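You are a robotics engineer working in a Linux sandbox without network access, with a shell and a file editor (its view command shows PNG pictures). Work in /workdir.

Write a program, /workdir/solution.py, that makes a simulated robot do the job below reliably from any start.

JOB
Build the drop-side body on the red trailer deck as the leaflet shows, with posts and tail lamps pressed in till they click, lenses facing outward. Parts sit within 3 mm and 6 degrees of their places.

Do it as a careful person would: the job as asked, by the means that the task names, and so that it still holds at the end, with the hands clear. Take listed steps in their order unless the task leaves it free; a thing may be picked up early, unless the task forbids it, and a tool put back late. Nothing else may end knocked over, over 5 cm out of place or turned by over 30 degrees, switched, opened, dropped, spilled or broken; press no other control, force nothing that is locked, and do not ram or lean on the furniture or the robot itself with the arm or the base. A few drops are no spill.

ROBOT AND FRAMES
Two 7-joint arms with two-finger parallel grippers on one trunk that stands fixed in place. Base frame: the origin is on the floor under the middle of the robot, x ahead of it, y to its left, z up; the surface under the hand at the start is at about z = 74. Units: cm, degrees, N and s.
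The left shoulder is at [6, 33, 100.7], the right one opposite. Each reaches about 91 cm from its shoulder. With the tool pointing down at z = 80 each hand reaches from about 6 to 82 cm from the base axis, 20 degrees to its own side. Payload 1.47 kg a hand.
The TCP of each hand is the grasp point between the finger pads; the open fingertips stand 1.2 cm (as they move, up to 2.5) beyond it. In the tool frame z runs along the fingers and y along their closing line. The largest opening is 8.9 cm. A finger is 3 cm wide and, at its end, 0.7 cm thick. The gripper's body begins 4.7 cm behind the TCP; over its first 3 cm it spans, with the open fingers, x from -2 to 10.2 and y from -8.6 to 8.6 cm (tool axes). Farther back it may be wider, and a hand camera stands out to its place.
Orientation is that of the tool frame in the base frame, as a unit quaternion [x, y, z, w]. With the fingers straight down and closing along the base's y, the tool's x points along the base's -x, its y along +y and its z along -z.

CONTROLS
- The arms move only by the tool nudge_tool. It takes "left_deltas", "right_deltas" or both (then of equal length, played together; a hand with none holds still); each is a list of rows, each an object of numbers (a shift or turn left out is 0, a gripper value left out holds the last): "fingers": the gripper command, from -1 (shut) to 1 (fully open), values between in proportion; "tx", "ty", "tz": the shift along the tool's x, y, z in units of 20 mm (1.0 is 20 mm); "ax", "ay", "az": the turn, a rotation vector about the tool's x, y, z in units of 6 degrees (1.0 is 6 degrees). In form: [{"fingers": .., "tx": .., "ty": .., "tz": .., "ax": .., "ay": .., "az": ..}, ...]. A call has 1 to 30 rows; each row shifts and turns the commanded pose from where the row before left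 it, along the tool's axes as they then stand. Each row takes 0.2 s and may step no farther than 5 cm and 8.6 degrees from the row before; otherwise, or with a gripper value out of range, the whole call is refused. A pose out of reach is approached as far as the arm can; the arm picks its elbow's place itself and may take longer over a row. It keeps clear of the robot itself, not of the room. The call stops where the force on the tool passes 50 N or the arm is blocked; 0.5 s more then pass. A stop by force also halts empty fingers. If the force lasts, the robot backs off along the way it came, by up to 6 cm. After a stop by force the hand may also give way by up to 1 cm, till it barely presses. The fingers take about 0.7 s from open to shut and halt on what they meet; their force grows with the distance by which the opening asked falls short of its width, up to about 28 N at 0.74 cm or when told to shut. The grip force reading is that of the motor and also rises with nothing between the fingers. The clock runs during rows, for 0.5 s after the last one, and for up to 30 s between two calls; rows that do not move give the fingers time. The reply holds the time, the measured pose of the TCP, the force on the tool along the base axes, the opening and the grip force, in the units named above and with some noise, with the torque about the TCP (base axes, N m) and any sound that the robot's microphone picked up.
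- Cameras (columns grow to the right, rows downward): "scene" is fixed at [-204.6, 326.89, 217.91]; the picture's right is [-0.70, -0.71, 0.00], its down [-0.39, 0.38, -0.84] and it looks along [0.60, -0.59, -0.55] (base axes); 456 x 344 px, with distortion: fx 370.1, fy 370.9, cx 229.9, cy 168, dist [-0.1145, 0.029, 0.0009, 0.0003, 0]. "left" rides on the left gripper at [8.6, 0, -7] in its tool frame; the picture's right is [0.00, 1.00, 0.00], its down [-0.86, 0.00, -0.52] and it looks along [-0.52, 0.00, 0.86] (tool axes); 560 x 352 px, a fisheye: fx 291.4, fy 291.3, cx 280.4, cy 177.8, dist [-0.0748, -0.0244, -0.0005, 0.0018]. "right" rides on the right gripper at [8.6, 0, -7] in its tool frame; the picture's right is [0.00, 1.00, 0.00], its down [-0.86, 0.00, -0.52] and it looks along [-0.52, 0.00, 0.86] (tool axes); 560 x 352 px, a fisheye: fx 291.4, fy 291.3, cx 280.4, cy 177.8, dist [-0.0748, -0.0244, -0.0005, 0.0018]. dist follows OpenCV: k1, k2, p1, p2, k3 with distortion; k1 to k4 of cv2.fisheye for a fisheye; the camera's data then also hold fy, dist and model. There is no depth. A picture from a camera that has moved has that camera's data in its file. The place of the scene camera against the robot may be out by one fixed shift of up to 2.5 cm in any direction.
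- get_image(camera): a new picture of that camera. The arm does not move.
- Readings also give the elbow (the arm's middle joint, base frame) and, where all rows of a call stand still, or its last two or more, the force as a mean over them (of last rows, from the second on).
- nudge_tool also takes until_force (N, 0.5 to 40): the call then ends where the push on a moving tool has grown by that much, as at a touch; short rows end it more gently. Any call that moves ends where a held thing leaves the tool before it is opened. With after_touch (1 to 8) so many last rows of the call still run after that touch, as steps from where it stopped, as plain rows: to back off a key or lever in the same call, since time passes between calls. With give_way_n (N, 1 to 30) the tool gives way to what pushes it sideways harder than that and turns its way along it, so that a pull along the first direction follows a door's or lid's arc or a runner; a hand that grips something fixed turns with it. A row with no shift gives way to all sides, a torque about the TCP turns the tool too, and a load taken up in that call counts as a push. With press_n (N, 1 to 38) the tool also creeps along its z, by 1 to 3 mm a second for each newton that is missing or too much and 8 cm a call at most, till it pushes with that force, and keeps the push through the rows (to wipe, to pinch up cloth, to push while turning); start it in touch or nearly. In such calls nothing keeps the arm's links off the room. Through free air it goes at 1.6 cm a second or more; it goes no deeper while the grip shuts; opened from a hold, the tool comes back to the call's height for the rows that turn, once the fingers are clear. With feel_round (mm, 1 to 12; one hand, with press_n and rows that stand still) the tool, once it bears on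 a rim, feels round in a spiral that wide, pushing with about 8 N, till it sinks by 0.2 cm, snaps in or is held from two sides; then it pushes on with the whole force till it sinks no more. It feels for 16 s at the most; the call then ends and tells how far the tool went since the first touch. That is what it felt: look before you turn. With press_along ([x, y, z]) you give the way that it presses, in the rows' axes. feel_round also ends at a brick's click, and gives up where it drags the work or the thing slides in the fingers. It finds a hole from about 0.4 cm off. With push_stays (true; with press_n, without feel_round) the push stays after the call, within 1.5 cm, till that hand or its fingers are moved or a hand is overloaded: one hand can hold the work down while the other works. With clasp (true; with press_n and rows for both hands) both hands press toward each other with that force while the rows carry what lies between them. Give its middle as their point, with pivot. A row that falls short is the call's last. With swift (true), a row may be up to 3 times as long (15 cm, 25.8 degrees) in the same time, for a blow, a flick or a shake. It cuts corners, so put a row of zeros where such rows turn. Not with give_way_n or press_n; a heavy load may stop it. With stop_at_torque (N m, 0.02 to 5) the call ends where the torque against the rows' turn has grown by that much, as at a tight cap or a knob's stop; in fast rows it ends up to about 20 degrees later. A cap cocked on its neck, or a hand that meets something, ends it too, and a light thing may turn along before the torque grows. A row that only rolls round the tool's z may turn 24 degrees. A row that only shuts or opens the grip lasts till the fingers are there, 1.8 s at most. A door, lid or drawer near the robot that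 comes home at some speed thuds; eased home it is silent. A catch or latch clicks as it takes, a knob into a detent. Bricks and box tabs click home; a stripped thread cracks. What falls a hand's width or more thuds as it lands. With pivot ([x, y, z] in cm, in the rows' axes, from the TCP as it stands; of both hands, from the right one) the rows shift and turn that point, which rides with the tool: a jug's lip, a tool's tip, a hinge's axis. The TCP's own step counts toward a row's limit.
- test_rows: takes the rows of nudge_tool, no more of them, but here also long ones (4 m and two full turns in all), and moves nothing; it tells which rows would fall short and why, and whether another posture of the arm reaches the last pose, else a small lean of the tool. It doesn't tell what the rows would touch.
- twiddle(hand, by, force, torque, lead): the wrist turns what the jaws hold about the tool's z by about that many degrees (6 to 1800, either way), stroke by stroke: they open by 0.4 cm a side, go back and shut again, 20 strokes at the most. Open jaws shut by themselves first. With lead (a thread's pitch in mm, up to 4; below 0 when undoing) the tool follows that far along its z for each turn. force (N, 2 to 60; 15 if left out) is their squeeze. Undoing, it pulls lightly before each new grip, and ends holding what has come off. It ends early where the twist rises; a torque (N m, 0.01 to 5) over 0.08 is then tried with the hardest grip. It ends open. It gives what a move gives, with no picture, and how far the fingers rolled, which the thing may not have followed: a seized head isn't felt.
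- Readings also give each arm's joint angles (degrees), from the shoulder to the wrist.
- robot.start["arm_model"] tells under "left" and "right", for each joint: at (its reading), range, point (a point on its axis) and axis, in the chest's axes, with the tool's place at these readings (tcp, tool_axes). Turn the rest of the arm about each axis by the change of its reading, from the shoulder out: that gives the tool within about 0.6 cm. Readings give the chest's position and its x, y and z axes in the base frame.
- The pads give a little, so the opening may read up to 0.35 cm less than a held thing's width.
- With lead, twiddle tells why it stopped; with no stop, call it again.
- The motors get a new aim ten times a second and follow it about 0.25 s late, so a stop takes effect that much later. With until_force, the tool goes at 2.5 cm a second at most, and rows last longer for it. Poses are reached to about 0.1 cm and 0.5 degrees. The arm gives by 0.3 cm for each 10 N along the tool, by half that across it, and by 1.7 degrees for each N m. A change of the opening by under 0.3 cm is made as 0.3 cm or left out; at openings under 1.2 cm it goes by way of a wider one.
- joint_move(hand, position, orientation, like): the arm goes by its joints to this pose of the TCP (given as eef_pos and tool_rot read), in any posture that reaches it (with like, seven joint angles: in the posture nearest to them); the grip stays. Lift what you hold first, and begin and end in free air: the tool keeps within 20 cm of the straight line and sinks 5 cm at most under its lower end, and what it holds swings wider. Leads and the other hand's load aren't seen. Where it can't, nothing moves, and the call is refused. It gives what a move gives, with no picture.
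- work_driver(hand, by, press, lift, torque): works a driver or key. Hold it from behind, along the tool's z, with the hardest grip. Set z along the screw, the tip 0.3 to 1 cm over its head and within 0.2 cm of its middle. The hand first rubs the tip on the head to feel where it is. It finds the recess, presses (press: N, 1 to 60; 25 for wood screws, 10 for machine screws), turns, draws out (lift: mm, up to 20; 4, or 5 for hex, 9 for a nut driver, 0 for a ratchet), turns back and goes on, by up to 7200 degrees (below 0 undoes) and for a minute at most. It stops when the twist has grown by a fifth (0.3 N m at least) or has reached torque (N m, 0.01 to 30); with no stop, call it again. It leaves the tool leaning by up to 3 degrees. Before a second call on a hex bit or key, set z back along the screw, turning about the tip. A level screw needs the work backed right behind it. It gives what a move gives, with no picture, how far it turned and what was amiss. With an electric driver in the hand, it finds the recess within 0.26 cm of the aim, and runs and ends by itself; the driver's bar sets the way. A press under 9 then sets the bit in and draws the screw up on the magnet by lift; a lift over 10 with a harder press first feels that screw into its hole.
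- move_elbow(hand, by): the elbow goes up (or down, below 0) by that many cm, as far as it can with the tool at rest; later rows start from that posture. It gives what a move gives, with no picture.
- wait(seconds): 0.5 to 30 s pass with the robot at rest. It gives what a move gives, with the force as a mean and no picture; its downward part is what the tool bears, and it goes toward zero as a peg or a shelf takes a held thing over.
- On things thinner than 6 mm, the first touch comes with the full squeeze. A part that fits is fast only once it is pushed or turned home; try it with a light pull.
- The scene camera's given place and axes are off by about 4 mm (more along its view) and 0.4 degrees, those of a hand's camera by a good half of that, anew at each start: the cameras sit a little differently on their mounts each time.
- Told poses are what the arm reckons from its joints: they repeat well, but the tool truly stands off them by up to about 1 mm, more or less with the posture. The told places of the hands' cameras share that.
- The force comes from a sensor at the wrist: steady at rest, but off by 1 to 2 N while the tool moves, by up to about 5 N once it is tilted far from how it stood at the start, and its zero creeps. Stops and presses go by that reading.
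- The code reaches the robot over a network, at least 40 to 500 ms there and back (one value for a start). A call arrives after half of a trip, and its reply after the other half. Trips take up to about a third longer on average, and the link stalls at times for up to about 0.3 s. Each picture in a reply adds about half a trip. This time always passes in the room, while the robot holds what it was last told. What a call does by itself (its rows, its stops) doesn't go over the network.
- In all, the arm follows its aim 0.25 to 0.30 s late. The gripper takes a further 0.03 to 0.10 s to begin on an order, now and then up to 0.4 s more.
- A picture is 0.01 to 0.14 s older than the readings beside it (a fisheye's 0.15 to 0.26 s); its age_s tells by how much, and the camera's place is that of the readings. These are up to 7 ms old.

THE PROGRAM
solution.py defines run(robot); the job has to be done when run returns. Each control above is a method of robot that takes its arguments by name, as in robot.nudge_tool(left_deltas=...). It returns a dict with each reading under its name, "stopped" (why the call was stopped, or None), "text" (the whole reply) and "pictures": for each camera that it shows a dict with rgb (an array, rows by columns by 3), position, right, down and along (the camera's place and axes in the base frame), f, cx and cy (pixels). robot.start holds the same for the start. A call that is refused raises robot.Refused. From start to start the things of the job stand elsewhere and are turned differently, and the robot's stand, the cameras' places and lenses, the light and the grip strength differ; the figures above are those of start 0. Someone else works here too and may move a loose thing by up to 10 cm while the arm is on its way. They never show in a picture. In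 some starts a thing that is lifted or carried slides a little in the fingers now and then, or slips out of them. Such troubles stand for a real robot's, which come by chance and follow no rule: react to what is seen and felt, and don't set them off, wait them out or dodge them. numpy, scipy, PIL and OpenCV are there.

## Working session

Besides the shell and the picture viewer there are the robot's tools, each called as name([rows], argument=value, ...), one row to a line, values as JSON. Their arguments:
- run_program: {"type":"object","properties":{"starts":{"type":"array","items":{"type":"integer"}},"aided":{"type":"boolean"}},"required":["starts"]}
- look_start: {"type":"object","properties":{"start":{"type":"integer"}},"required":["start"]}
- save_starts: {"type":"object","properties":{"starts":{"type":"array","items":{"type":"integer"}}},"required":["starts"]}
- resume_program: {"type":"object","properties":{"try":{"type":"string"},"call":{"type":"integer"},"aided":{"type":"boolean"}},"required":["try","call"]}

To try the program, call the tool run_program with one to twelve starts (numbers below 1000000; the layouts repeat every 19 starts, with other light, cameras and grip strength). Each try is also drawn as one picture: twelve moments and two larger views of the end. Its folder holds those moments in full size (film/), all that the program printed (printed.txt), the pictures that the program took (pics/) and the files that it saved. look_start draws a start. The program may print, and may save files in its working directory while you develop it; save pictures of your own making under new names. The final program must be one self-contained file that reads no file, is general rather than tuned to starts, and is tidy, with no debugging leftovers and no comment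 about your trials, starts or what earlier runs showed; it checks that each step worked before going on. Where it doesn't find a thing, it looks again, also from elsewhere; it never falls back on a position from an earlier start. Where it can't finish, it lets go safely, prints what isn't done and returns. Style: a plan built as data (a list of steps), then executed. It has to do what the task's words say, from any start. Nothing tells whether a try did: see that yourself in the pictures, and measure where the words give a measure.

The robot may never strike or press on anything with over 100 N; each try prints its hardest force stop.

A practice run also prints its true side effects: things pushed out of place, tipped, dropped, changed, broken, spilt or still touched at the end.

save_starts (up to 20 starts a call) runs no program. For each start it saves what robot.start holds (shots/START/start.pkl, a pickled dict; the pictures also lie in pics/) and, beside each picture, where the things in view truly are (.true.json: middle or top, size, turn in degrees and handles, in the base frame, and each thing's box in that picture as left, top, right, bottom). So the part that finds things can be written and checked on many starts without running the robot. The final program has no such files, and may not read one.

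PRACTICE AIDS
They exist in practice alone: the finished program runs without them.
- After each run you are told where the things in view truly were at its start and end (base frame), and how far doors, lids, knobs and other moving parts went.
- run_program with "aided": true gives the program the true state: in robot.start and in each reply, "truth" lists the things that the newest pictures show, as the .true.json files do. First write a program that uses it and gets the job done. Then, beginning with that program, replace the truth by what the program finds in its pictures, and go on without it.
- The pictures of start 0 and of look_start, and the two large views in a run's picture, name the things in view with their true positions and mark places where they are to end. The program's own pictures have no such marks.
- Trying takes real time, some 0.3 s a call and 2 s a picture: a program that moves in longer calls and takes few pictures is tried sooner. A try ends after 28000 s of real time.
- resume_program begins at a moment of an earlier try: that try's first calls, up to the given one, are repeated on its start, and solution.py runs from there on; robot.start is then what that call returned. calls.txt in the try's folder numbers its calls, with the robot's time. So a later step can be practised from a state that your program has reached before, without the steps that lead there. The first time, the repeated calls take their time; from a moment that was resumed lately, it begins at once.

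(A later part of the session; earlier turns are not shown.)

```bash
cd /workdir; sed -n 250,272p runs/037_start74/log.txt; echo; grep -h "slide u26\|slide u34" runs/03[3-7]*/log.txt | awk '{print}' | sed -e 's/^ *//' | cut -c1-200 | head -120
```

```text
   #173 t395 r slide u7 [71.81 -41.64 81.33] e [0.01 -0.06 0.07] 0.3 F [ 0.  0. -0.] w3.15  
   #174 t397 r fing0.0 [71.79 -41.64 81.31] e [-0.01 -0.06 0.05] 0.3 F [-0.  0. -0.] w1.60  
   #175 t398 r slide u9 [71.79 -41.64 84.28] e [-0.01 -0.06 0.02] 0.3 F [-0.  0. -0.] w1.60  
SEAT post right lean 0 at [61.47 -16.50 78.50] real 350
   #176 t400 r slide [71.74 -41.62 93.38] e [-0.06 -0.04 -0.02] 0.3 F [-0. -0. -1.] w1.60  
   #177 t402 r swing [61.50 -16.54 93.45] e [-0.02 -0.03 0.05] 0.2 F [-1. -0. -0.] w1.60  
   #178 t405 r slide u7 [61.49 -16.57 86.88] e [-0.03 -0.06 -0.02] 0.2 F [-0.  0. -0.] w1.60  
   #179 look r 039
  fit deck [0.06 0.11 0.04 -0.03 0.01 0.00] 0.81 589
  fit load [-0.03 -0.00 0.30 0.00 0.42 -0.00] 0.00 0
   #180 t408 r slide [61.59 -16.42 86.73] e [-0.02 -0.02 -0.00] 0.3 F [-0. -0. -0.] w1.60  
   #181 t410 r slide u5 [61.59 -16.50 85.25] e [-0.02 -0.10 1.72] 0.3 F [-0. -0. -0.] w1.60 stopped in row 8 (right): UF 
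   #182 t414 r slide p8 [61.53 -16.61 84.26] e [-0.08 -0.21 -0.99] 0.6 F [-1. -0.  2.] w1.60 stopped in row 4 (right): it sank and bears again, or is held from two sides; cp is now the measured one 
  inserted True [-0.08 -0.21 0.13]
   #183 t420 r slide u26 [61.95 -16.53 82.49] e [0.42 0.08 2.23] 0.8 F [-0.  0.  1.] w1.60 stopped in row 23 (right): the force on the tool passed its limit at 50 N (the readings are from after the stop); cp is now the measured one snap
   #184 t421 r fing3.2 [61.94 -16.54 82.48] e [-0.01 -0.01 -0.01] 0.0 F [-0.  0.  0.] w3.23  
   #185 t423 r slide [59.90 -16.54 90.45] e [-0.04 0.02 -0.04] 0.0 F [-0.  0. -0.] w3.23  
== resume at 185
TAKE post right lean 0 at [73.04 -46.17 76.02] real 372
   #186 t426 r swing [70.99 -46.10 90.29] e [-0.05 0.07 0.00] 0.2 F [-0.  0.  0.] w3.23  
   #187 t428 r slide u7 [71.04 -46.20 89.32] e [-0.00 -0.03 0.05] 0.2 F [-0.  0. -0.] w3.23  
   #188 look r 040
  fit post block [0.04 -0.07 0.02 -0.01 -0.00 0.14] 0.64 346

#63 t146 r slide u26 [64.75 -28.20 81.78] e [0.14 -0.03 3.64] 0.3 F [-0. -1.  3.] w3.40 stopped in row 13 (right): UF snap
#105 t230 r slide u26 [65.31 -17.26 81.84] e [0.15 0.02 3.52] 0.7 F [-0. -0.  1.] w3.40 stopped in row 16 (right): UF snap
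#157 t328 r slide u26 [44.90 -30.17 83.85] e [0.00 0.00 3.90] 0.0 F [-1. -0.  1.] w1.60 stopped in row 9 (right): UF snap
#173 t359 r slide u26 [45.46 -14.17 84.09] e [0.01 -0.03 3.86] 0.3 F [-3. -2.  2.] w1.60 stopped in row 8 (right): UF snap
#188 t386 r slide u26 [60.91 -30.44 83.88] e [-0.03 0.05 3.89] 0.3 F [-1. -0.  1.] w1.60 stopped in row 12 (right): UF snap
#204 t417 r slide u26 [61.48 -14.66 83.90] e [0.03 0.07 3.84] 0.2 F [-0. -0.  1.] w1.60 stopped in row 12 (right): UF snap
#220 t451 r slide u26 [29.37 -13.90 84.22] e [0.03 0.02 3.89] 0.2 F [-0.  0.  1.] w1.60 stopped in row 9 (right): UF snap
#236 t483 r slide u26 [28.98 -29.70 84.22] e [0.09 -0.06 3.87] 0.4 F [ 0. -0.  1.] w1.60 stopped in row 9 (right): UF snap
#63 t135 r slide u26 [57.26 -20.85 81.91] e [-0.02 0.09 3.75] 0.3 F [-0.  0.  1.] w3.40 stopped in row 11 (right): UF snap
#141 t291 r slide u26 [56.72 -0.71 83.87] e [0.04 0.02 3.88] 0.2 F [-0.  0.  1.] w1.60 stopped in row 12 (right): UF snap
#157 t325 r slide u26 [55.12 -16.64 83.89] e [0.08 0.06 3.89] 0.1 F [0. 0. 2.] w1.60 stopped in row 11 (right): UF snap
#173 t359 r slide u26 [58.40 15.09 84.42] e [-0.04 0.06 3.89] 0.8 F [-1.  0.  2.] w1.60 stopped in row 15 (right): UF snap
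#188 t388 r slide u26 [72.64 -2.39 84.24] e [0.09 0.05 3.90] 0.6 F [-0.  0.  2.] w1.60 stopped in row 17 (right): UF snap
#203 t417 r slide u26 [71.04 -18.32 84.23] e [0.02 0.08 3.88] 0.7 F [-2. -0.  4.] w1.60 stopped in row 14 (right): UF snap
#218 t446 r slide u26 [71.92 13.76 81.93] e [0.03 0.04 3.82] 0.9 F [-1. -1.  1.] w1.60 stopped in row 16 (right): UF snap
#59 t134 r slide u26 [25.47 -1.57 81.81] e [0.14 0.02 3.32] 0.1 F [ 3.  1. -2.] w3.38 stopped in row 13 (right): UF snap
#105 t229 l slide u26 [26.32 -12.60 81.96] e [0.10 -0.01 3.74] 0.2 F [ 1. -0.  1.] w3.38 stopped in row 11 (left): UF snap
#176 t382 r slide u26 [60.97 3.21 83.93] e [0.04 0.03 3.90] 0.1 F [0. 0. 1.] w1.60 stopped in row 11 (right): UF snap
#191 t410 r slide u26 [62.14 -12.84 83.89] e [0.09 0.08 3.90] 0.1 F [0. 0. 1.] w1.60 stopped in row 13 (right): UF snap
#207 t454 r slide u26 [45.40 2.13 83.77] e [0.04 0.10 3.79] 1.0 F [-2.  2. -2.] w1.60 stopped in row 11 (right): UF snap
#222 t481 r slide u26 [46.13 -13.80 83.89] e [0.09 0.12 3.86] 0.2 F [0. 0. 1.] w1.60 stopped in row 11 (right): UF snap
#238 t516 r slide u26 [28.88 1.13 84.27] e [-0.07 -0.02 3.89] 0.3 F [ 0. -0.  0.] w1.60 stopped in row 10 (right): UF snap
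#254 t549 r slide u26 [30.06 -15.00 84.29] e [-0.02 -0.08 3.88] 0.4 F [-1. -1.  2.] w1.60 stopped in row 9 (right): UF snap
#62 t154 r slide u26 [67.72 -10.86 81.77] e [0.20 -0.05 3.55] 0.6 F [ 2. -0.  0.] w3.38 stopped in row 15 (right): UF snap
#106 t260 r slide u26 [66.40 0.03 82.13] e [0.21 0.07 3.66] 0.7 F [2. 2. 0.] w3.38 stopped in row 17 (right): UF snap
#185 t437 r slide u26 [30.48 -1.62 83.89] e [0.01 0.02 3.89] 0.1 F [-0. -0.  0.] w1.60 stopped in row 9 (right): UF snap
#201 t475 r slide u26 [48.34 -15.56 83.91] e [-0.01 -0.06 3.86] 0.4 F [-0. -1.  0.] w1.60 stopped in row 10 (right): UF snap
#217 t525 r slide u26 [46.52 0.16 83.80] e [-0.09 0.13 3.86] 0.2 F [-3. -2.  2.] w1.60 stopped in row 11 (right): UF snap
#233 t561 r slide u26 [64.24 -13.83 83.96] e [-0.01 0.02 3.86] 0.1 F [-1. -0.  0.] w1.60 stopped in row 12 (right): UF snap
#249 t599 r slide u26 [62.38 2.17 83.96] e [0.04 0.07 3.88] 0.2 F [-1. -1.  1.] w1.60 stopped in row 14 (right): UF snap
#265 t637 r slide u26 [32.46 -17.67 84.23] e [0.03 0.07 3.89] 0.0 F [-0. -1.  0.] w1.60 stopped in row 8 (right): UF snap
#90 t206 r slide u26 [24.88 -27.44 82.04] e [0.08 0.03 3.64] 0.1 F [-1.  0. -1.] w3.40 stopped in row 10 (right): UF snap
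#169 t380 r slide u26 [46.65 0.98 83.89] e [-0.05 0.07 3.85] 0.4 F [-2.  0.  2.] w1.59 stopped in row 11 (right): UF snap
#185 t418 r slide u26 [58.64 -9.76 83.88] e [0.10 0.09 3.83] 0.2 F [ 2.  2. -0.] w1.59 stopped in row 13 (right): UF snap
#251 t568 l slide u26 [40.13 -23.02 83.80] e [0.01 0.04 3.86] 0.3 F [-0.  1.  1.] w1.59 stopped in row 11 (left): UF snap
#268 t606 r slide u26 [55.07 -17.33 83.92] e [0.03 0.03 3.87] 0.4 F [-0.  0.  2.] w1.59 stopped in row 11 (right): UF snap
#284 t643 r slide u26 [49.12 -2.18 84.24] e [0.07 0.03 3.86] 0.2 F [0. 0. 0.] w1.59 stopped in row 12 (right): UF snap
#300 t677 r slide u26 [34.25 -7.99 84.21] e [0.02 -0.03 3.87] 0.2 F [ 0. -1.  1.] w1.59 stopped in row 9 (right): UF snap
#58 t137 r slide u26 [54.88 -35.03 81.78] e [0.01 -0.05 3.55] 0.3 F [0. 0. 1.] w3.40 stopped in row 12 (right): UF snap
#102 t230 r slide u26 [65.88 -34.86 81.81] e [0.04 0.03 3.68] 0.0 F [ 1.  0. -0.] w3.40 stopped in row 13 (right): UF snap
#154 t327 r slide u26 [51.53 0.40 83.84] e [0.00 -0.02 3.87] 0.3 F [-1. -0.  1.] w1.60 stopped in row 10 (right): UF snap
#169 t354 r slide u26 [51.93 -15.64 83.90] e [0.09 -0.00 3.87] 0.2 F [0. 1. 0.] w1.60 stopped in row 11 (right): UF snap
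#185 t388 r slide u26 [67.91 -15.25 83.90] e [0.10 -0.02 3.88] 0.3 F [-1.  0.  3.] w1.60 stopped in row 14 (right): UF snap
#201 t423 r slide u26 [52.33 -31.48 83.89] e [0.03 0.04 3.89] 0.3 F [0. 0. 0.] w1.60 stopped in row 10 (right): UF snap
#217 t457 r slide u26 [67.45 1.00 84.20] e [0.05 0.03 3.87] 0.1 F [-0.  0.  3.] w1.60 stopped in row 16 (right): UF snap
#233 t488 r slide u26 [68.30 -31.14 84.18] e [0.06 0.01 3.88] 0.2 F [-1.  1.  3.] w1.60 stopped in row 13 (right): UF snap
#59 t137 l slide u26 [64.82 -1.35 81.91] e [0.04 -0.01 3.66] 0.1 F [-1.  0.  0.] w3.39 stopped in row 14 (left): UF snap
#101 t226 r slide u26 [59.09 7.98 81.82] e [0.17 0.11 3.61] 0.9 F [ 1.  2. -0.] w3.39 stopped in row 16 (right): UF snap
#165 t370 r slide u26 [49.55 -14.16 82.73] e [0.09 -0.26 2.80] 0.6 F [-5.  1.  3.] w1.60 stopped in row 16 (right): UF snap
#180 t400 r slide u26 [40.91 -0.17 83.84] e [0.05 0.10 3.86] 0.3 F [-1.  0.  1.] w1.60 stopped in row 11 (right): UF snap
#195 t429 r slide u26 [62.95 -5.46 83.85] e [0.04 0.05 3.87] 0.2 F [-1. -0.  0.] w1.60 stopped in row 10 (right): UF snap
#210 t459 r slide u26 [54.47 8.22 84.06] e [0.02 0.07 3.87] 0.4 F [-0. -0.  0.] w1.60 stopped in row 14 (right): UF snap
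#226 t496 r slide u26 [27.40 -8.74 84.22] e [-0.03 -0.04 3.87] 0.2 F [-1. -2.  1.] w1.60 stopped in row 9 (right): UF snap
#242 t530 r slide u26 [35.71 -22.22 84.27] e [-0.04 0.06 3.87] 0.2 F [-2.  0.  1.] w1.60 stopped in row 8 (right): UF snap
#58 t145 r slide u26 [55.39 -21.75 81.82] e [0.03 0.06 3.44] 0.0 F [-0.  0.  0.] w3.40 stopped in row 13 (right): UF snap
#100 t245 r slide u26 [66.22 -19.69 81.78] e [0.02 0.06 3.48] 0.3 F [-3.  1.  2.] w3.40 stopped in row 14 (right): UF snap
#152 t375 r slide u26 [45.70 12.51 83.87] e [-0.02 -0.02 3.88] 0.2 F [-0. -0.  1.] w1.60 stopped in row 11 (right): UF snap
#168 t414 r slide u26 [49.07 -3.15 83.92] e [0.04 -0.09 3.87] 0.5 F [-2. -2.  1.] w1.60 stopped in row 11 (right): UF snap
#184 t447 r slide u26 [64.70 0.01 83.89] e [0.04 -0.09 3.89] 0.4 F [-0. -1. -0.] w1.60 stopped in row 14 (right): UF snap
#200 t479 r slide u26 [52.32 -18.90 84.08] e [0.05 -0.02 3.89] 0.2 F [-0.  0.  1.] w1.60 stopped in row 10 (right): UF snap
#215 t511 r slide u26 [67.97 -15.58 83.88] e [0.13 -0.01 3.67] 0.2 F [ 0. -0.  1.] w1.60 stopped in row 16 (right): UF snap
#230 t547 r slide u26 [61.35 15.74 84.13] e [0.04 0.06 3.87] 0.5 F [-1. -1.  1.] w1.60 stopped in row 16 (right): UF snap
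#283 t643 r slide u26 [35.95 -10.93 83.69] e [0.11 0.00 3.83] 0.8 F [ 1. -1.  1.] w1.59 stopped in row 9 (right): UF snap
#304 t688 r slide u26 [48.03 -21.61 83.93] e [-0.02 -0.01 3.84] 0.3 F [-1. -1.  2.] w1.59 stopped in row 8 (right): UF snap
#320 t723 r slide u26 [37.31 -33.78 84.22] e [0.01 0.01 3.88] 0.3 F [-2.  1.  2.] w1.59 stopped in row 9 (right): UF snap
#336 t759 r slide u26 [25.27 -22.83 84.19] e [0.05 -0.01 3.87] 0.3 F [-0. -0.  1.] w1.59 stopped in row 8 (right): UF snap
#59 t131 l slide u26 [65.06 -1.26 81.32] e [0.18 0.16 2.87] 0.2 F [1. 1. 1.] w3.41 stopped in row 19 (left): UF snap
#101 t215 r slide u26 [59.29 8.18 81.15] e [0.36 0.27 2.79] 0.8 F [-0.  0.  1.] w3.41 stopped in row 24 (right): UF snap
#165 t344 r slide u26 [49.34 -13.91 83.82] e [-0.04 0.09 3.85] 0.3 F [-1.  0.  1.] w1.61 stopped in row 10 (right): UF snap
#201 t431 r slide u26 [40.97 -0.32 81.17] e [-0.04 0.05 1.37] 0.1 F [1. 3. 0.] w1.61 stopped in row 25 (right): UF snap
#217 t464 r slide u26 [62.96 -5.45 83.87] e [0.02 0.05 3.85] 0.3 F [-1.  0.  0.] w1.61 stopped in row 12 (right): UF snap
#233 t501 r slide u26 [54.53 8.20 81.19] e [-0.07 0.16 1.21] 0.2 F [-11.  -7.  20.] w1.61  snap
#250 t539 r slide u26 [27.08 -8.56 81.46] e [-0.04 0.24 1.19] 0.3 F [-2.  2.  0.] w1.61 stopped in row 27 (right): UF snap
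#266 t570 r slide u26 [35.67 -22.20 84.11] e [0.11 0.03 3.80] 0.2 F [ 0.  0. -1.] w1.61 stopped in row 9 (right): UF snap
#94 t203 r slide u26 [25.64 -16.99 81.99] e [0.21 -0.04 3.49] 0.2 F [ 1. -0. -1.] w3.38 stopped in row 10 (right): UF snap
#120 t259 r slide u26 [25.60 -27.93 81.49] e [0.85 -0.10 3.09] 0.4 F [0. 0. 1.] w3.38 stopped in row 14 (right): UF 
#121 t262 r slide u34 [25.57 -27.94 81.48] e [0.82 -0.11 3.99] 0.3 F [-0. -0.  2.] w3.38 stopped in row 8 (right): UF 
#186 t415 r slide u26 [24.95 -27.96 82.12] e [0.08 0.00 3.66] 0.2 F [ 2. -0. -1.] w3.38 stopped in row 9 (right): UF snap
#236 t510 r slide u26 [61.41 -16.57 83.97] e [0.03 0.02 3.88] 0.2 F [ 1.  0. -0.] w1.60 stopped in row 12 (right): UF snap
#267 t572 r slide u26 [60.52 -32.52 83.91] e [0.05 0.00 3.89] 0.2 F [-1. -1.  3.] w1.60 stopped in row 11 (right): UF snap
#282 t604 r slide u26 [45.47 -15.57 84.17] e [0.03 0.04 3.86] 0.2 F [ 0. -1.  1.] w1.60 stopped in row 10 (right): UF snap
#297 t633 r slide u26 [44.56 -31.58 84.39] e [0.05 0.05 3.86] 0.3 F [ 0. -1.  1.] w1.60 stopped in row 10 (right): UF snap
#313 t667 r slide u26 [29.48 -14.76 84.18] e [0.04 0.01 3.88] 0.2 F [ 0. -1.  1.] w1.60 stopped in row 9 (right): UF snap
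#329 t702 r slide u26 [28.63 -30.64 84.26] e [0.04 -0.05 3.90] 0.3 F [ 0. -1.  1.] w1.60 stopped in row 9 (right): UF snap
#71 t159 r slide u26 [51.04 15.08 82.00] e [0.02 0.00 3.86] 0.3 F [-0. -0.  1.] w3.40 stopped in row 12 (right): UF snap
#99 t219 r slide u26 [40.06 15.58 81.91] e [0.01 0.10 3.70] 0.2 F [ 1.  2. -2.] w3.40 stopped in row 13 (right): UF snap
#149 t319 r slide u26 [52.25 -20.63 83.86] e [0.11 0.08 3.89] 0.2 F [0. 0. 1.] w1.60 stopped in row 11 (right): UF snap
#180 t392 r slide u26 [52.82 -4.68 83.85] e [0.01 0.11 3.88] 0.9 F [-0.  1.  1.] w1.60 stopped in row 11 (right): UF snap
#196 t426 r slide u26 [36.93 -4.01 83.89] e [-0.03 0.05 3.88] 0.3 F [-1. -1.  2.] w1.60 stopped in row 10 (right): UF snap
#211 t456 r slide u26 [53.46 11.34 83.93] e [0.19 0.05 3.89] 0.2 F [-0. -1.  1.] w1.60 stopped in row 14 (right): UF snap
#227 t490 r slide u26 [37.34 11.98 84.26] e [0.06 0.05 3.87] 0.2 F [-1. -1.  1.] w1.60 stopped in row 11 (right): UF snap
#242 t521 r slide u26 [36.20 -20.15 84.25] e [0.02 0.03 3.89] 0.1 F [-1. -1.  1.] w1.60 stopped in row 9 (right): UF snap
#61 t138 r slide u26 [33.14 -34.70 82.06] e [0.06 0.09 3.63] 0.1 F [-0.  1. -1.] w3.40 stopped in row 10 (right): UF snap
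#91 t206 r slide u26 [24.87 -27.44 82.06] e [0.10 0.12 3.71] 0.3 F [-1.  4.  0.] w3.40 stopped in row 9 (right): UF snap
#150 t333 r slide u26 [46.64 0.97 83.89] e [-0.07 0.06 3.88] 0.5 F [-3.  1.  2.] w1.59 stopped in row 12 (right): UF snap
#183 t398 r slide u26 [58.81 -9.82 83.89] e [0.00 0.02 3.88] 0.3 F [-2.  0.  1.] w1.59 stopped in row 10 (right): UF snap
#199 t434 r slide u26 [35.94 -10.89 84.13] e [0.01 0.05 3.88] 0.1 F [-1. -0.  0.] w1.59 stopped in row 9 (right): UF snap
#215 t470 r slide u26 [48.20 -21.77 83.89] e [-0.01 0.05 3.89] 0.4 F [-1.  0.  0.] w1.59 stopped in row 10 (right): UF snap
#231 t505 r slide u26 [37.30 -33.78 84.20] e [0.02 0.01 3.87] 0.0 F [-1.  0.  1.] w1.59 stopped in row 8 (right): UF snap
#247 t541 r slide u26 [25.23 -22.78 84.24] e [0.00 -0.01 3.87] 0.2 F [-1.  0.  1.] w1.59 stopped in row 7 (right): UF snap
#59 t138 l slide u26 [65.05 -1.17 81.56] e [0.12 -0.01 3.17] 0.3 F [ 3. -2. -4.] w3.41 stopped in row 16 (left): UF snap
#100 t221 r slide u26 [59.34 8.28 81.14] e [0.38 0.15 2.78] 0.9 F [ 0. -0.  1.] w3.41 stopped in row 22 (right): UF snap
#163 t351 r slide u26 [49.34 -13.86 83.89] e [0.03 -0.04 3.89] 0.3 F [-1. -0.  0.] w1.61 stopped in row 10 (right): UF snap
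#246 t520 r slide u26 [40.84 -0.16 83.88] e [0.06 0.02 3.84] 0.2 F [-1.  0.  1.] w1.61 stopped in row 10 (right): UF snap
#262 t555 r slide u26 [62.90 -5.37 81.19] e [0.11 -0.05 1.19] 0.2 F [0. 1. 0.] w1.61 stopped in row 27 (right): UF snap
#278 t582 r slide u26 [54.45 8.32 83.93] e [0.04 0.01 3.86] 0.3 F [-2. -1.  1.] w1.61 stopped in row 12 (right): UF snap
#294 t618 r slide u26 [27.35 -8.68 84.16] e [-0.04 -0.04 3.86] 0.3 F [-2. -1.  1.] w1.61 stopped in row 8 (right): UF snap
#309 t647 r slide u26 [35.68 -22.13 84.20] e [0.08 0.02 3.87] 0.1 F [-1.  1.  0.] w1.61 stopped in row 9 (right): UF snap
#92 t212 l slide u26 [25.66 -16.99 81.77] e [0.03 0.00 3.47] 0.1 F [0. 0. 1.] w3.38 stopped in row 13 (left): UF snap
#120 t274 r slide u26 [25.03 -27.96 81.90] e [0.26 -0.03 3.27] 0.5 F [ 6. -1. -2.] w3.38 stopped in row 13 (right): UF snap
#169 t366 r slide u26 [61.40 -16.62 83.86] e [0.08 -0.08 3.84] 0.6 F [ 1. -0.  0.] w1.60 stopped in row 12 (right): UF snap
#235 t501 r slide u26 [60.53 -32.47 83.88] e [0.03 -0.10 3.87] 0.1 F [ 1. -0. -0.] w1.60 stopped in row 12 (right): UF snap
#251 t533 r slide u26 [45.45 -15.63 84.39] e [-0.02 0.03 3.87] 0.1 F [ 0. -1.  0.] w1.60 stopped in row 10 (right): UF snap
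#267 t565 r slide u26 [44.54 -31.60 84.23] e [0.03 0.02 3.88] 0.2 F [ 0. -0.  2.] w1.60 stopped in row 10 (right): UF snap
#283 t601 r slide u26 [29.49 -14.89 84.23] e [0.01 0.02 3.84] 0.1 F [-1. -2.  3.] w1.60 stopped in row 9 (right): UF snap
#299 t635 r slide u26 [28.66 -30.67 84.28] e [-0.01 -0.03 3.89] 0.0 F [ 0. -1.  1.] w1.60 stopped in row 8 (right): UF snap
#58 t128 r slide u26 [56.44 -19.60 81.66] e [0.03 0.14 3.42] 0.2 F [-1.  2. -1.] w3.40 stopped in row 14 (right): UF snap
#102 t222 r slide u26 [67.44 -19.66 81.65] e [0.03 0.12 3.16] 0.1 F [-2.  1.  2.] w3.40 stopped in row 16 (right): UF snap
#181 t383 r slide u26 [54.01 0.20 83.77] e [-0.02 -0.06 3.88] 0.3 F [-2. -2.  2.] w1.60 stopped in row 11 (right): UF snap
#197 t417 r slide u26 [53.95 -15.83 83.80] e [0.02 0.05 3.85] 0.1 F [-0. -0.  1.] w1.60 stopped in row 11 (right): UF snap
```

```bash
cd /workdir; grep -n -A14 "slide u26 \[54.53 8.20 81.19\]" runs/037_start71/log.txt | cut -c1-220; grep -B8 "slide u26 \[54.53 8.20 81.19\]" runs/037_start71/log.txt | cut -c1-220; grep -n "POST_HEIGHT =" src/*; sed -n 1,60p src/20_shapes.py
```

```text
src/20_shapes.py:8:POST_HEIGHT = 5.2


# ---------------------------------------------------------------- the shapes of the kit

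# The deck's frame lies in the middle of its top, with x toward the tail lamps.  Every part's frame
# lies where the part bears when it is fitted, with z up.  A holder's frame lies on the table.
DECK_HEIGHT = 4.6
POST_HEIGHT = 5.2
POCKET_DEPTH = 0.82
CRADLE_HEIGHT = 6.92
POST_HOLES = [(x, y) for x in (-16, 0, 16) for y in (-8, 8)]
LAMP_SLOTS = [(19.8, -5.5), (19.8, 5.5)]
ALONG_X = turn(y=90)
BOTH_SIDES = (np.eye(4), turn(z=180))
UPSIDE_DOWN = shift(z=4.6) @ turn(y=180)  # of a panel


def ledge_pieces():
    """The front ledge with its two pockets, and the rear one with its two slots."""
    rims = [((-22.18, -21.45), 7.0), ((-18.45, -17.05), 7.0), ((-21.45, -18.45), (-7.0, -5.32)),
            ((-21.45, -18.45), (0.52, 3.75)), ((-21.45, -18.45), (5.3, 7.0)),
            ((-21.45, -20.75), (3.75, 5.3)), ((-19.2, -18.45), (3.75, 5.3))]
    return ([block(GREY, x, y, (-POCKET_DEPTH, 0)) for x, y in rims]
            + [block(GREY, (-22.18, -17.05), 7.0, (-1.75, -POCKET_DEPTH)), block(GREY, (17.05, 21.18), 8.5, (-1.75, 0))]
            + [block(HOLE, 0.24, 0.55, (0, 0.012), shift(x, y)) for x, y in LAMP_SLOTS])


def deck_shape():
    return Shape.of([block(RED, 17.05, 9.08, (-1.75, 0)), block(WOOD, 15.2, 7.19, (0, 0.012)),
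                     block(ANY, 16.0, 6.0, (-DECK_HEIGHT, -1.75))] + ledge_pieces()
                    + [block(HOLE, 0.49, 0.49, (0, 0.012), shift(x, y)) for x, y in POST_HOLES], 0.2)


def post_shape():
    ribs = [block(RED, 0.27, 0.27, (0, POST_HEIGHT), shift(x, y)) for x in (-0.53, 0.53) for y in (-0.53, 0.53)]
    return Shape.of(ribs + [block(RED, 0.38, 0.38, (0, POST_HEIGHT)), block(RED, 0.42, 0.42, (-1.1, 0)),
                            block(RED, 0.33, 0.33, (-1.3, -1.1)), rod(STEEL, 0.25, (POST_HEIGHT, 6.2))], 0.12)


def panel_shape(colour, crest=False, stripes=False):
    pieces = [block(colour, 6.9, 0.3, (0, 4.6)), block(colour, 7.55, 0.2, (0, 4.6))]
    if crest:
        pieces.append(block(colour, 5.45, 0.23, (4.6, 6.8)))
        slope = shift(6.2, 0, 5.7) @ turn(y=-34.3)
        pieces += [block(colour, (-0.7, 0), 0.23, 1.3, side @ slope) for side in BOTH_SIDES]
    painted = Shape.of(pieces + stripes * [block(ANY, 6.4, 0.31, (0.5, 4.1))], 0.2)
    return Shape(painted.solids, Shape.of(pieces, 0.2).edges, painted.faces)


def bow_shape():
    outline = [(0, 6.65), (3.0, 6.5), (5.8, 6.1), (7.0, 5.6), (7.75, 4.7), (8.0, 3.6), (8.0, 1.3)]
    pieces = []
    for side in BOTH_SIDES:
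        for (x0, z0), (x1, z1) in zip(outline, outline[1:]):
            slope = np.degrees(np.arctan2(z0 - z1, x1 - x0))
            pieces.append(block(STEEL, (-0.05, np.hypot(x1 - x0, z1 - z0) + 0.05), 0.5, 0.27,
                                side @ shift(x0, 0, z0) @ turn(y=slope)))
        pieces += [rod(STEEL, 0.7, (0, 1.3), side @ shift(8.0)), block(STEEL, (0.5, 0.75), 0.5, (6.85, 8.0), side)]
    return Shape.of(pieces, 0.15)
```

```bash
cd /workdir; grep -h "slide u26\|slide u34" runs/0[23]*/log.txt | grep -v "UF snap" | cut -c1-220; grep -h "slide u26\|slide u34" runs/0[23]*/log.txt | wc -l
```

```text
   #271 t574 r slide u26 [58.44 -16.12 83.12] e [0.18 0.15 1.31] 0.4 F [-9. -3. 24.] w1.61  snap
   #75 t181 r slide u26 [64.90 -28.22 81.74] e [0.24 -0.05 1.53] 0.5 F [-11.  -2.  24.] w3.39  snap
   #201 t461 r slide u26 [61.64 -30.80 82.98] e [0.36 0.01 1.10] 0.7 F [-10.   6.  23.] w1.60  snap
   #59 t148 r slide u26 [32.99 -34.86 81.43] e [0.18 0.21 0.31] 0.5 F [-1.  6.  7.] w3.40  snap
   #87 t213 l slide u26 [24.83 -27.58 81.64] e [-0.03 -0.04 1.47] 0.0 F [-4. 13. 23.] w3.40  snap
   #141 t344 r slide u26 [46.69 0.83 83.17] e [0.17 0.07 1.18] 0.3 F [-5. -4. 20.] w1.65  snap
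   #168 t372 r slide u26 [51.88 -15.66 82.96] e [-0.07 0.08 1.00] 0.1 F [-5.  1. 17.] w1.60  snap
   #63 t160 l slide u26 [56.73 -22.12 82.21] e [0.00 -0.17 1.65] 0.4 F [-8.  7. 20.] w3.40  snap
   #222 t519 r slide u26 [64.07 15.64 84.32] e [0.04 0.11 1.86] 0.7 F [-10.  -9.  21.] w1.59  snap
   #63 t176 l slide u26 [64.84 -1.47 81.85] e [0.01 0.04 1.61] 0.0 F [-12.   7.  23.] w3.40  snap
   #106 t278 r slide u26 [59.13 8.03 81.95] e [0.17 0.15 1.55] 0.7 F [-6. -5. 20.] w3.40  snap
   #170 t430 r slide u26 [49.34 -14.02 83.12] e [0.17 0.04 1.03] 0.6 F [-7. -3. 20.] w1.60  snap
   #168 t359 r slide u26 [67.09 -11.57 83.92] e [-0.01 0.14 0.85] 0.4 F [-6.  1. 12.] w1.60  snap
   #101 t216 r slide u26 [66.28 -19.88 81.80] e [0.01 0.04 1.38] 0.2 F [-13.  -3.  24.] w3.40  snap
   #155 t323 r slide u26 [46.01 12.75 83.22] e [0.06 0.15 1.32] 0.4 F [-7. -7. 21.] w1.60  snap
   #171 t359 r slide u26 [49.14 -2.90 83.07] e [0.08 0.12 1.07] 0.2 F [-8. -6. 20.] w1.60  snap
   #217 t450 r slide u26 [67.88 -15.60 83.46] e [0.14 0.05 1.36] 0.1 F [-4. -2. 18.] w1.60  snap
   #233 t483 r slide u26 [61.92 15.85 84.20] e [0.16 -0.03 1.80] 0.7 F [ -8. -10.  23.] w1.60  snap
   #181 t411 r slide u26 [54.12 0.23 83.10] e [0.15 0.09 1.18] 0.5 F [-6. -2. 25.] w1.59  snap
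   #259 t561 r slide u26 [69.12 16.15 84.28] e [0.01 0.11 1.88] 1.1 F [-11.  -8.  20.] w1.59  snap
   #132 t319 r slide u26 [64.48 11.45 82.35] e [0.07 0.06 1.75] 0.6 F [-10.  -8.  22.] w3.39  snap
   #59 t136 l slide u26 [66.40 2.65 81.88] e [0.06 0.04 1.60] 0.1 F [-11.   7.  22.] w3.38  snap
   #127 t272 r slide u26 [58.85 10.72 81.86] e [0.10 0.13 1.65] 0.6 F [-10.  -7.  22.] w3.38  snap
   #91 t220 r slide u26 [25.99 -28.04 82.03] e [0.19 -0.06 0.99] 0.6 F [ 2. -2. -2.] w3.40 stopped in row 14 (right): UF 
   #92 t224 r slide u34 [26.10 -28.05 81.48] e [0.30 -0.07 1.45] 0.3 F [-1. -0.  2.] w3.40 stopped in row 12 (right): UF 
   #163 t362 r slide u26 [54.57 10.41 83.48] e [0.06 0.20 1.51] 0.5 F [-7. -5. 20.] w1.59  snap
   #179 t399 r slide u26 [54.39 -5.67 83.21] e [0.03 0.16 1.22] 0.1 F [-9. -4. 21.] w1.59  snap
   #211 t474 r slide u26 [70.16 -22.01 83.63] e [0.10 0.09 1.56] 0.1 F [-8. -0. 22.] w1.64  snap
   #228 t515 r slide u26 [70.40 -5.80 83.80] e [0.09 0.09 1.49] 0.4 F [-7. -3. 20.] w1.59  snap
   #245 t556 r slide u26 [70.74 10.03 84.40] e [0.09 0.09 1.84] 0.7 F [-10.  -6.  20.] w1.59  snap
   #58 t133 l slide u26 [57.22 -21.44 83.08] e [0.13 -0.54 1.81] 1.1 F [-4. -0. 18.] w3.38  
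   #59 t137 l slide u34 [57.17 -22.12 81.75] e [-0.05 -0.68 0.67] 1.0 F [ -1. -10.  21.] w3.38  
   #65 t150 l slide u26 [57.28 -19.87 81.29] e [0.17 -0.07 1.18] 0.4 F [-5.  4. 13.] w0.00  
   #66 t154 l slide u34 [57.45 -20.03 81.27] e [0.17 -0.16 1.98] 0.6 F [-13.  12.  35.] w0.00  
   #113 t270 r slide u26 [57.01 -20.25 81.11] e [0.03 0.00 1.04] 0.3 F [-9.  4. 24.] w3.38  snap
   #104 t236 r slide u26 [65.16 -17.26 81.95] e [0.23 -0.01 1.55] 0.6 F [-10.  -4.  24.] w3.40  snap
   #87 t243 r slide u26 [68.07 -21.48 81.40] e [0.04 0.17 1.25] 0.2 F [-22.  -6.  30.] w3.40  snap
   #187 t487 r slide u26 [58.40 15.15 84.31] e [0.03 0.01 1.08] 0.3 F [-3. -3. 12.] w1.60  
   #188 t491 r slide u34 [58.56 15.11 83.43] e [0.16 -0.04 1.12] 0.3 F [ -9. -11.  28.] w1.60  snap
   #204 t528 r slide u26 [72.52 -2.48 84.17] e [0.04 0.01 1.88] 0.5 F [-11.  -5.  22.] w1.60  snap
   #220 t564 r slide u26 [71.96 13.70 81.98] e [0.10 0.02 1.79] 1.5 F [-13.  -8.  18.] w1.60  snap
   #74 t145 r slide u26 [67.84 -10.85 81.95] e [0.19 0.01 1.59] 0.5 F [-9. -4. 21.] w3.39  snap
   #118 t242 l slide u26 [66.52 0.03 81.92] e [0.15 0.05 1.68] 0.5 F [-9.  6. 22.] w3.39  snap
   #144 t335 r slide u26 [46.84 0.79 82.67] e [0.03 0.05 0.75] 0.3 F [-5. -4. 21.] w1.60  snap
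   #161 t383 r slide u26 [58.81 -9.79 82.96] e [0.13 -0.02 0.78] 0.3 F [-5. -2. 22.] w1.60  snap
   #58 t127 l slide u26 [57.19 -22.67 83.21] e [0.16 -0.41 1.88] 1.2 F [-2.  1. 18.] w3.40  
   #59 t130 l slide u34 [57.29 -23.08 81.71] e [0.10 -0.41 0.50] 0.8 F [ 3. -8. 20.] w3.40  
   #65 t143 l slide u26 [56.98 -21.31 81.39] e [0.11 -0.04 1.19] 0.2 F [-3.  5. 13.] w0.00  
   #66 t146 l slide u34 [57.06 -21.43 81.38] e [0.08 -0.12 1.99] 0.4 F [-12.  15.  35.] w0.00  
   #169 t366 r slide u26 [70.55 -16.58 81.69] e [0.20 0.20 1.62] 0.5 F [-9. -1. 23.] w1.63  snap
   #186 t417 r slide u26 [54.98 15.11 81.44] e [0.04 -0.14 1.20] 0.5 F [-6.  2. 23.] w1.60  snap
   #190 t411 r slide u26 [64.84 -0.03 81.61] e [0.08 0.27 1.55] 0.6 F [-10.  -4.  22.] w1.65  snap
   #219 t482 r slide u26 [53.96 -15.50 81.73] e [0.14 0.20 1.75] 0.4 F [0. 1. 1.] w1.60 stopped in row 24 (right): the force on the tool passed its limit at 50 N (the readings are from after the stop); cp is now the meas
   #267 t596 r slide u26 [70.57 0.16 82.18] e [0.33 0.10 1.93] 1.0 F [-4.  6. 26.] w1.60  snap
   #200 t416 r slide u26 [37.78 -3.95 84.41] e [0.03 0.04 3.98] 0.3 F [-0. -0.  1.] w1.60 stopped in row 10 (right): UF 
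   #201 t419 r slide u34 [37.86 -3.94 84.28] e [0.11 0.05 3.87] 0.5 F [ 1.  0. -2.] w1.60 stopped in row 12 (right): UF 
   #175 t374 r slide u26 [54.79 -0.39 81.64] e [0.12 0.46 1.24] 0.6 F [-7. -1. 21.] w1.59  snap
   #192 t417 r slide u26 [54.59 -16.48 81.15] e [0.10 0.20 1.02] 0.8 F [-8. -0. 21.] w1.59  snap
   #153 t340 r slide u26 [50.89 -2.48 81.17] e [0.01 0.30 1.16] 0.1 F [-10.  -4.  21.] w1.60  snap
   #177 t386 r slide u26 [54.79 -0.09 81.14] e [0.03 0.42 1.03] 0.3 F [-6.  0. 16.] w1.59  snap
   #260 t584 r slide u26 [54.87 15.78 81.51] e [0.10 0.48 1.56] 0.7 F [-7. -2. 21.] w1.59  snap
   #233 t501 r slide u26 [54.53 8.20 81.19] e [-0.07 0.16 1.21] 0.2 F [-11.  -7.  20.] w1.61  snap
   #120 t259 r slide u26 [25.60 -27.93 81.49] e [0.85 -0.10 3.09] 0.4 F [0. 0. 1.] w3.38 stopped in row 14 (right): UF 
   #121 t262 r slide u34 [25.57 -27.94 81.48] e [0.82 -0.11 3.99] 0.3 F [-0. -0.  2.] w3.38 stopped in row 8 (right): UF 
   #213 t460 r slide u26 [69.85 -15.74 81.61] e [0.14 0.18 1.64] 0.3 F [-5. -1. 22.] w1.63  snap
   #250 t560 r slide u26 [69.73 -0.24 81.96] e [0.07 0.22 1.70] 1.0 F [-0.  8. 23.] w1.60  snap
   #102 t235 r slide u26 [64.61 11.27 82.23] e [0.01 -0.01 3.43] 0.5 F [-1. -1.  1.] w3.40 stopped in row 18 (right): UF 
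   #103 t240 r slide u34 [64.74 11.34 82.03] e [0.14 0.06 3.80] 0.4 F [-0. -1.  0.] w3.40 stopped in row 20 (right): UF 
   #224 t486 r slide u26 [45.12 5.15 84.41] e [0.11 0.02 3.92] 0.3 F [-0. -2.  1.] w1.60 stopped in row 13 (right): UF 
   #183 t420 r slide u26 [61.95 -16.53 82.49] e [0.42 0.08 2.23] 0.8 F [-0.  0.  1.] w1.60 stopped in row 23 (right): the force on the tool passed its limit at 50 N (the readings are from after the stop); cp is now the m
   #199 t458 r slide u26 [61.11 -32.53 81.44] e [0.54 0.11 1.40] 0.9 F [-2.  0. 21.] w1.60  snap
   #226 t536 r slide u26 [70.22 -6.09 84.31] e [0.08 0.04 3.99] 0.5 F [-2. -1.  1.] w1.58 stopped in row 14 (right): UF 
504
```

```bash
cd /workdir; grep -F -B6 -A14 "slide u26 [54.53 8.20 81.19]" runs/037_start71/log.txt | cut -c1-220; sed -n 60,144p src/20_shapes.py
```

```text
def pole_shape():
    return Shape.of([rod(STEEL, 0.41, 17.3, ALONG_X)]
                    + [rod(BLACK, 0.56, (17.3, 17.8), side @ ALONG_X) for side in BOTH_SIDES], 0.2)


def lamp_shape():
    lenses = [block(colour, (0.5, 0.7), 0.48, (0.06, 1.56), shift(0, y))
              for colour, y in ((RED, -1.05), (AMBER, 0), (RED, 1.05))]
    return Shape.of(lenses + [block(BLACK, 0.5, 1.7, (0, 1.62)), block(BLACK, 0.19, 0.5, (-1.02, 0))], 0.1)


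def toolbox_shape():
    latches = [block(ANY, 1.44, 0.27, (1.55, 2.7), shift(0, y)) for y in (-1.6, 1.6)]
    return Shape.of([block(GREEN, 1.33, 2.75, (0, 2.5)), block(GREEN, 1.39, 2.8, (2.5, 3.05))] + latches, 0.15)


def extinguisher_shape():
    return Shape.of([rod(RED, 0.6, (0, 1.3)), rod(STEEL, 0.66, (1.3, 2.43)), rod(RED, 0.6, (2.43, 3.1)),
                     rod(RED, 0.53, (3.1, 3.3)), rod(RED, 0.37, (3.3, 3.8)), rod(BLACK, 0.27, (3.8, 4.24))], 0.1)


def comb_shape():
    teeth = [block(BROWN, 0.8, 0.2, (0.8, 2.2), shift(x, 3.3 * slot + y))
             for x in (-5.8, 5.8) for slot in np.arange(6) - 2.5 for y in (-0.54, 0.54)]
    return Shape.of([block(BROWN, 7.03, 9.7, (0, 0.8))] + teeth, 0.25)


def pole_rest_shape():
    forks = [block(BROWN, 0.6, (0.5, 1.0), (2.95, 3.9), shift(x) @ side) for x in (-10, 10) for side in BOTH_SIDES]
    return Shape.of([block(BROWN, 11.0, 1.5, (0, 0.6))] + forks
                    + [block(BROWN, 0.6, 1.0, (0.6, 2.95), shift(x)) for x in (-10, 10)], 0.25)


def board_shape(x, y, height):
    return Shape.of([block(BROWN, x, y, (0, height))], 0.25)


def lamp_block_shape():
    return Shape.of([block(BROWN, 1.98, 3.6, (0, 1.5))]
                    + [block(HOLE, 0.57, 0.3, (1.5, 1.512), shift(0, y)) for y in (-2, 2)], 0.2)


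def leaflet_shape():
    return Shape.of([block(WHITE, (0, 0.3), 21.0, (0, 29.8), shift(z=0.6) @ turn(y=29)),
                     block(ANY, (0.4, 15.0), 15.0, (0, 0.3))], 0.6)


# ---------------------------------------------------------------- the gripper

WIDE_OPEN = 8.9
HALF_FINGER = 1.5
DOWN = turn(y=180)


def fingertip(opening):
    """How far the fingertips stand beyond the TCP."""
    return float(np.interp(opening, (2.7, 4.3, 5.8, 7.4, WIDE_OPEN), (2.5, 2.35, 2.1, 1.7, 1.2)))


def finger_pieces(opening, shut_to=None):
    """The fingers with their links and the palm; with shut_to, all the room that they sweep in shutting."""
    shut_to = opening if shut_to is None else shut_to
    tip, inner, outer = fingertip(shut_to), shut_to / 2, opening / 2
    return ([block(BLACK, HALF_FINGER, (inner, outer + 0.7), (tip - 1.6, tip), side) for side in BOTH_SIDES]
            + [block(BLACK, HALF_FINGER, (inner, outer + 1.3), (tip - 4.4, tip - 1.6), side) for side in BOTH_SIDES]
            + [block(BLACK, 1.6, (inner + 0.3, outer + 2.8), (tip - 6.4, tip - 4.4), side) for side in BOTH_SIDES]
            + [block(BLACK, 2.0, outer + 4.3, (-9.0, tip - 6.4))])


def housing_pieces():
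    """The gripper's housing, its camera and the wrist."""
    return [block(ANY, 3.6, 5.4, (-17.0, -7.0)), block(ANY, (-5.9, -3.0), 1.8, (-12.0, -7.8)),
            block(ANY, (3.0, 10.9), 2.4, (-10.6, -6.3)), rod(ANY, 4.8, (-30.0, -17.0))]


@lru_cache(maxsize=None)
def hand_body(opening, shut_to=None):
    """The room that a hand needs: itself with a margin that is narrow at the fingers and wider behind them."""
    pieces = finger_pieces(opening, shut_to) + housing_pieces()
    margins = [0.1] * 4 + [0.3] * 2 + [0.6] * (len(pieces) - 6)
    shape = Shape.of([(frame, half + margin, colour, is_round)
                      for (frame, half, colour, is_round), margin in zip(pieces, margins)], 1.0)
    return Body(shape.solids, np.vstack([shape.edge_points, shape.face_points]))
```

```bash
cd /workdir; grep -h -F -B6 -A14 "54.53 8.20 81.19" runs/037_start*/log.txt | cut -c1-220; grep -l -F "54.53 8.20 81.19" runs/*/log.txt
```

```text
runs/035_start12/log.txt
```

```bash
cd /workdir; grep -h -F -B6 -A14 "54.53 8.20 81.19" runs/035_start12/log.txt | cut -c1-220; echo; grep -h "slide u26" runs/037_start71/log.txt | cut -c1-200;  grep -h -F -A12 "61.11 -32.53 81.44" runs/037_start*/log.txt | cut -c1-220
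```

```text
  fit deck [-0.08 0.03 -0.01 0.04 -0.02 0.02] 0.85 560
  fit load [-0.00 0.00 0.04 0.00 0.09 0.00] 0.00 0
   #230 t489 r slide [54.46 8.22 86.36] e [-0.02 0.05 -0.04] 0.3 F [-0.  1. -0.] w1.61  
   #231 t491 r slide u5 [54.49 8.15 85.03] e [0.01 -0.02 1.83] 0.2 F [ 0. -0. -0.] w1.61 stopped in row 7 (right): UF 
   #232 t495 r slide p8 [54.60 8.04 83.98] e [0.12 -0.13 -1.05] 0.9 F [-0.  1.  1.] w1.61 stopped in row 4 (right): it sank and bears again, or is held from two sides; cp is now the measured one 
  inserted True [0.12 -0.13 0.18]
   #233 t501 r slide u26 [54.53 8.20 81.19] e [-0.07 0.16 1.21] 0.2 F [-11.  -7.  20.] w1.61  snap
   #234 t503 r fing3.2 [54.52 8.19 81.18] e [-0.01 -0.01 -0.01] 0.0 F [-0.  1. -0.] w3.25  
   #235 t505 r slide [52.59 8.09 87.92] e [0.03 -0.06 -1.27] 0.2 F [-0.  1. -0.] w3.25  
== resume at 235
TAKE post right lean 15 at [73.16 -35.84 76.06] real 596
   #236 t506 r slide [52.58 8.05 90.29] e [-0.01 -0.04 -0.06] 0.2 F [-0.  0. -0.] w3.25  
   #237 t508 r swing [71.10 -37.12 90.61] e [-0.02 -0.07 -0.04] 0.3 F [-1.  0.  0.] w3.25  
   #238 t509 r slide u7 [71.08 -37.03 89.47] e [-0.04 0.02 0.03] 0.2 F [-0.  1.  0.] w3.25  
   #239 look r 043
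  fit post block [-0.02 0.11 0.01 0.00 -0.00 -0.34] 0.71 167
  fit post [-0.05 -0.02 -0.00 -0.03 0.04 -0.37] 0.76 41
   #240 t513 r slide u7 [73.11 -35.63 81.52] e [-0.05 0.06 -0.10] 0.1 F [-0.  1.  0.] w3.25  
   #241 t514 r fing0.0 [73.19 -35.67 81.64] e [0.03 0.02 0.02] 0.1 F [-0.  1.  0.] w1.61  
   #242 t516 r slide u9 [73.09 -35.72 84.64] e [-0.07 -0.03 0.02] 0.1 F [-0.  1. -0.] w1.61  
SEAT post right lean 15 at [27.21 -8.59 78.58] real 604

   #58 t128 r slide u26 [56.44 -19.60 81.66] e [0.03 0.14 3.42] 0.2 F [-1.  2. -1.] w3.40 stopped in row 14 (right): UF snap
   #102 t222 r slide u26 [67.44 -19.66 81.65] e [0.03 0.12 3.16] 0.1 F [-2.  1.  2.] w3.40 stopped in row 16 (right): UF snap
   #181 t383 r slide u26 [54.01 0.20 83.77] e [-0.02 -0.06 3.88] 0.3 F [-2. -2.  2.] w1.60 stopped in row 11 (right): UF snap
   #197 t417 r slide u26 [53.95 -15.83 83.80] e [0.02 0.05 3.85] 0.1 F [-0. -0.  1.] w1.60 stopped in row 11 (right): UF snap
   #213 t460 r slide u26 [69.85 -15.74 81.61] e [0.14 0.18 1.64] 0.3 F [-5. -1. 22.] w1.63  snap
   #234 t509 r slide u26 [54.05 16.23 83.87] e [-0.07 0.09 3.84] 0.7 F [-1.  1.  1.] w1.60 stopped in row 13 (right): UF snap
   #250 t560 r slide u26 [69.73 -0.24 81.96] e [0.07 0.22 1.70] 1.0 F [-0.  8. 23.] w1.60  snap
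   #267 t598 r slide u26 [69.48 15.73 84.21] e [0.07 0.03 3.83] 0.7 F [-1. -1.  2.] w1.60 stopped in row 17 (right): UF snap
   #199 t458 r slide u26 [61.11 -32.53 81.44] e [0.54 0.11 1.40] 0.9 F [-2.  0. 21.] w1.60  snap
   #200 t460 r fing3.2 [61.10 -32.53 81.43] e [-0.01 0.00 -0.01] 0.1 F [-0.  0. -0.] w3.23  
   #201 t462 r slide [58.56 -32.64 88.00] e [-0.49 -0.05 -1.44] 0.6 F [ 0.  0. -0.] w3.23  
== resume at 201
TAKE post right lean 15 at [74.30 -50.78 76.03] real 404
   #202 t463 r slide [58.56 -32.73 90.23] e [0.00 -0.09 -0.06] 0.1 F [-0.  0. -0.] w3.23  
   #203 t466 r swing [71.97 -49.58 90.60] e [-0.02 0.03 0.01] 0.2 F [ 0.  0. -1.] w3.23  
   #204 t467 r slide u7 [71.93 -49.62 89.41] e [-0.06 -0.01 -0.01] 0.1 F [ 0. -0. -0.] w3.23  
   #205 look r 042
  fit post block [0.00 0.03 0.01 0.01 0.00 -0.11] 0.63 216
  fit post [-0.07 0.00 -0.00 -0.01 0.01 -0.19] 0.64 45
   #206 t472 r slide u7 [74.29 -50.96 81.57] e [-0.05 -0.06 -0.02] 0.3 F [ 0.  0. -0.] w3.23  
   #207 t473 r fing0.0 [74.29 -50.94 81.59] e [-0.05 -0.04 -0.00] 0.1 F [ 0.  0. -0.] w1.60  
```

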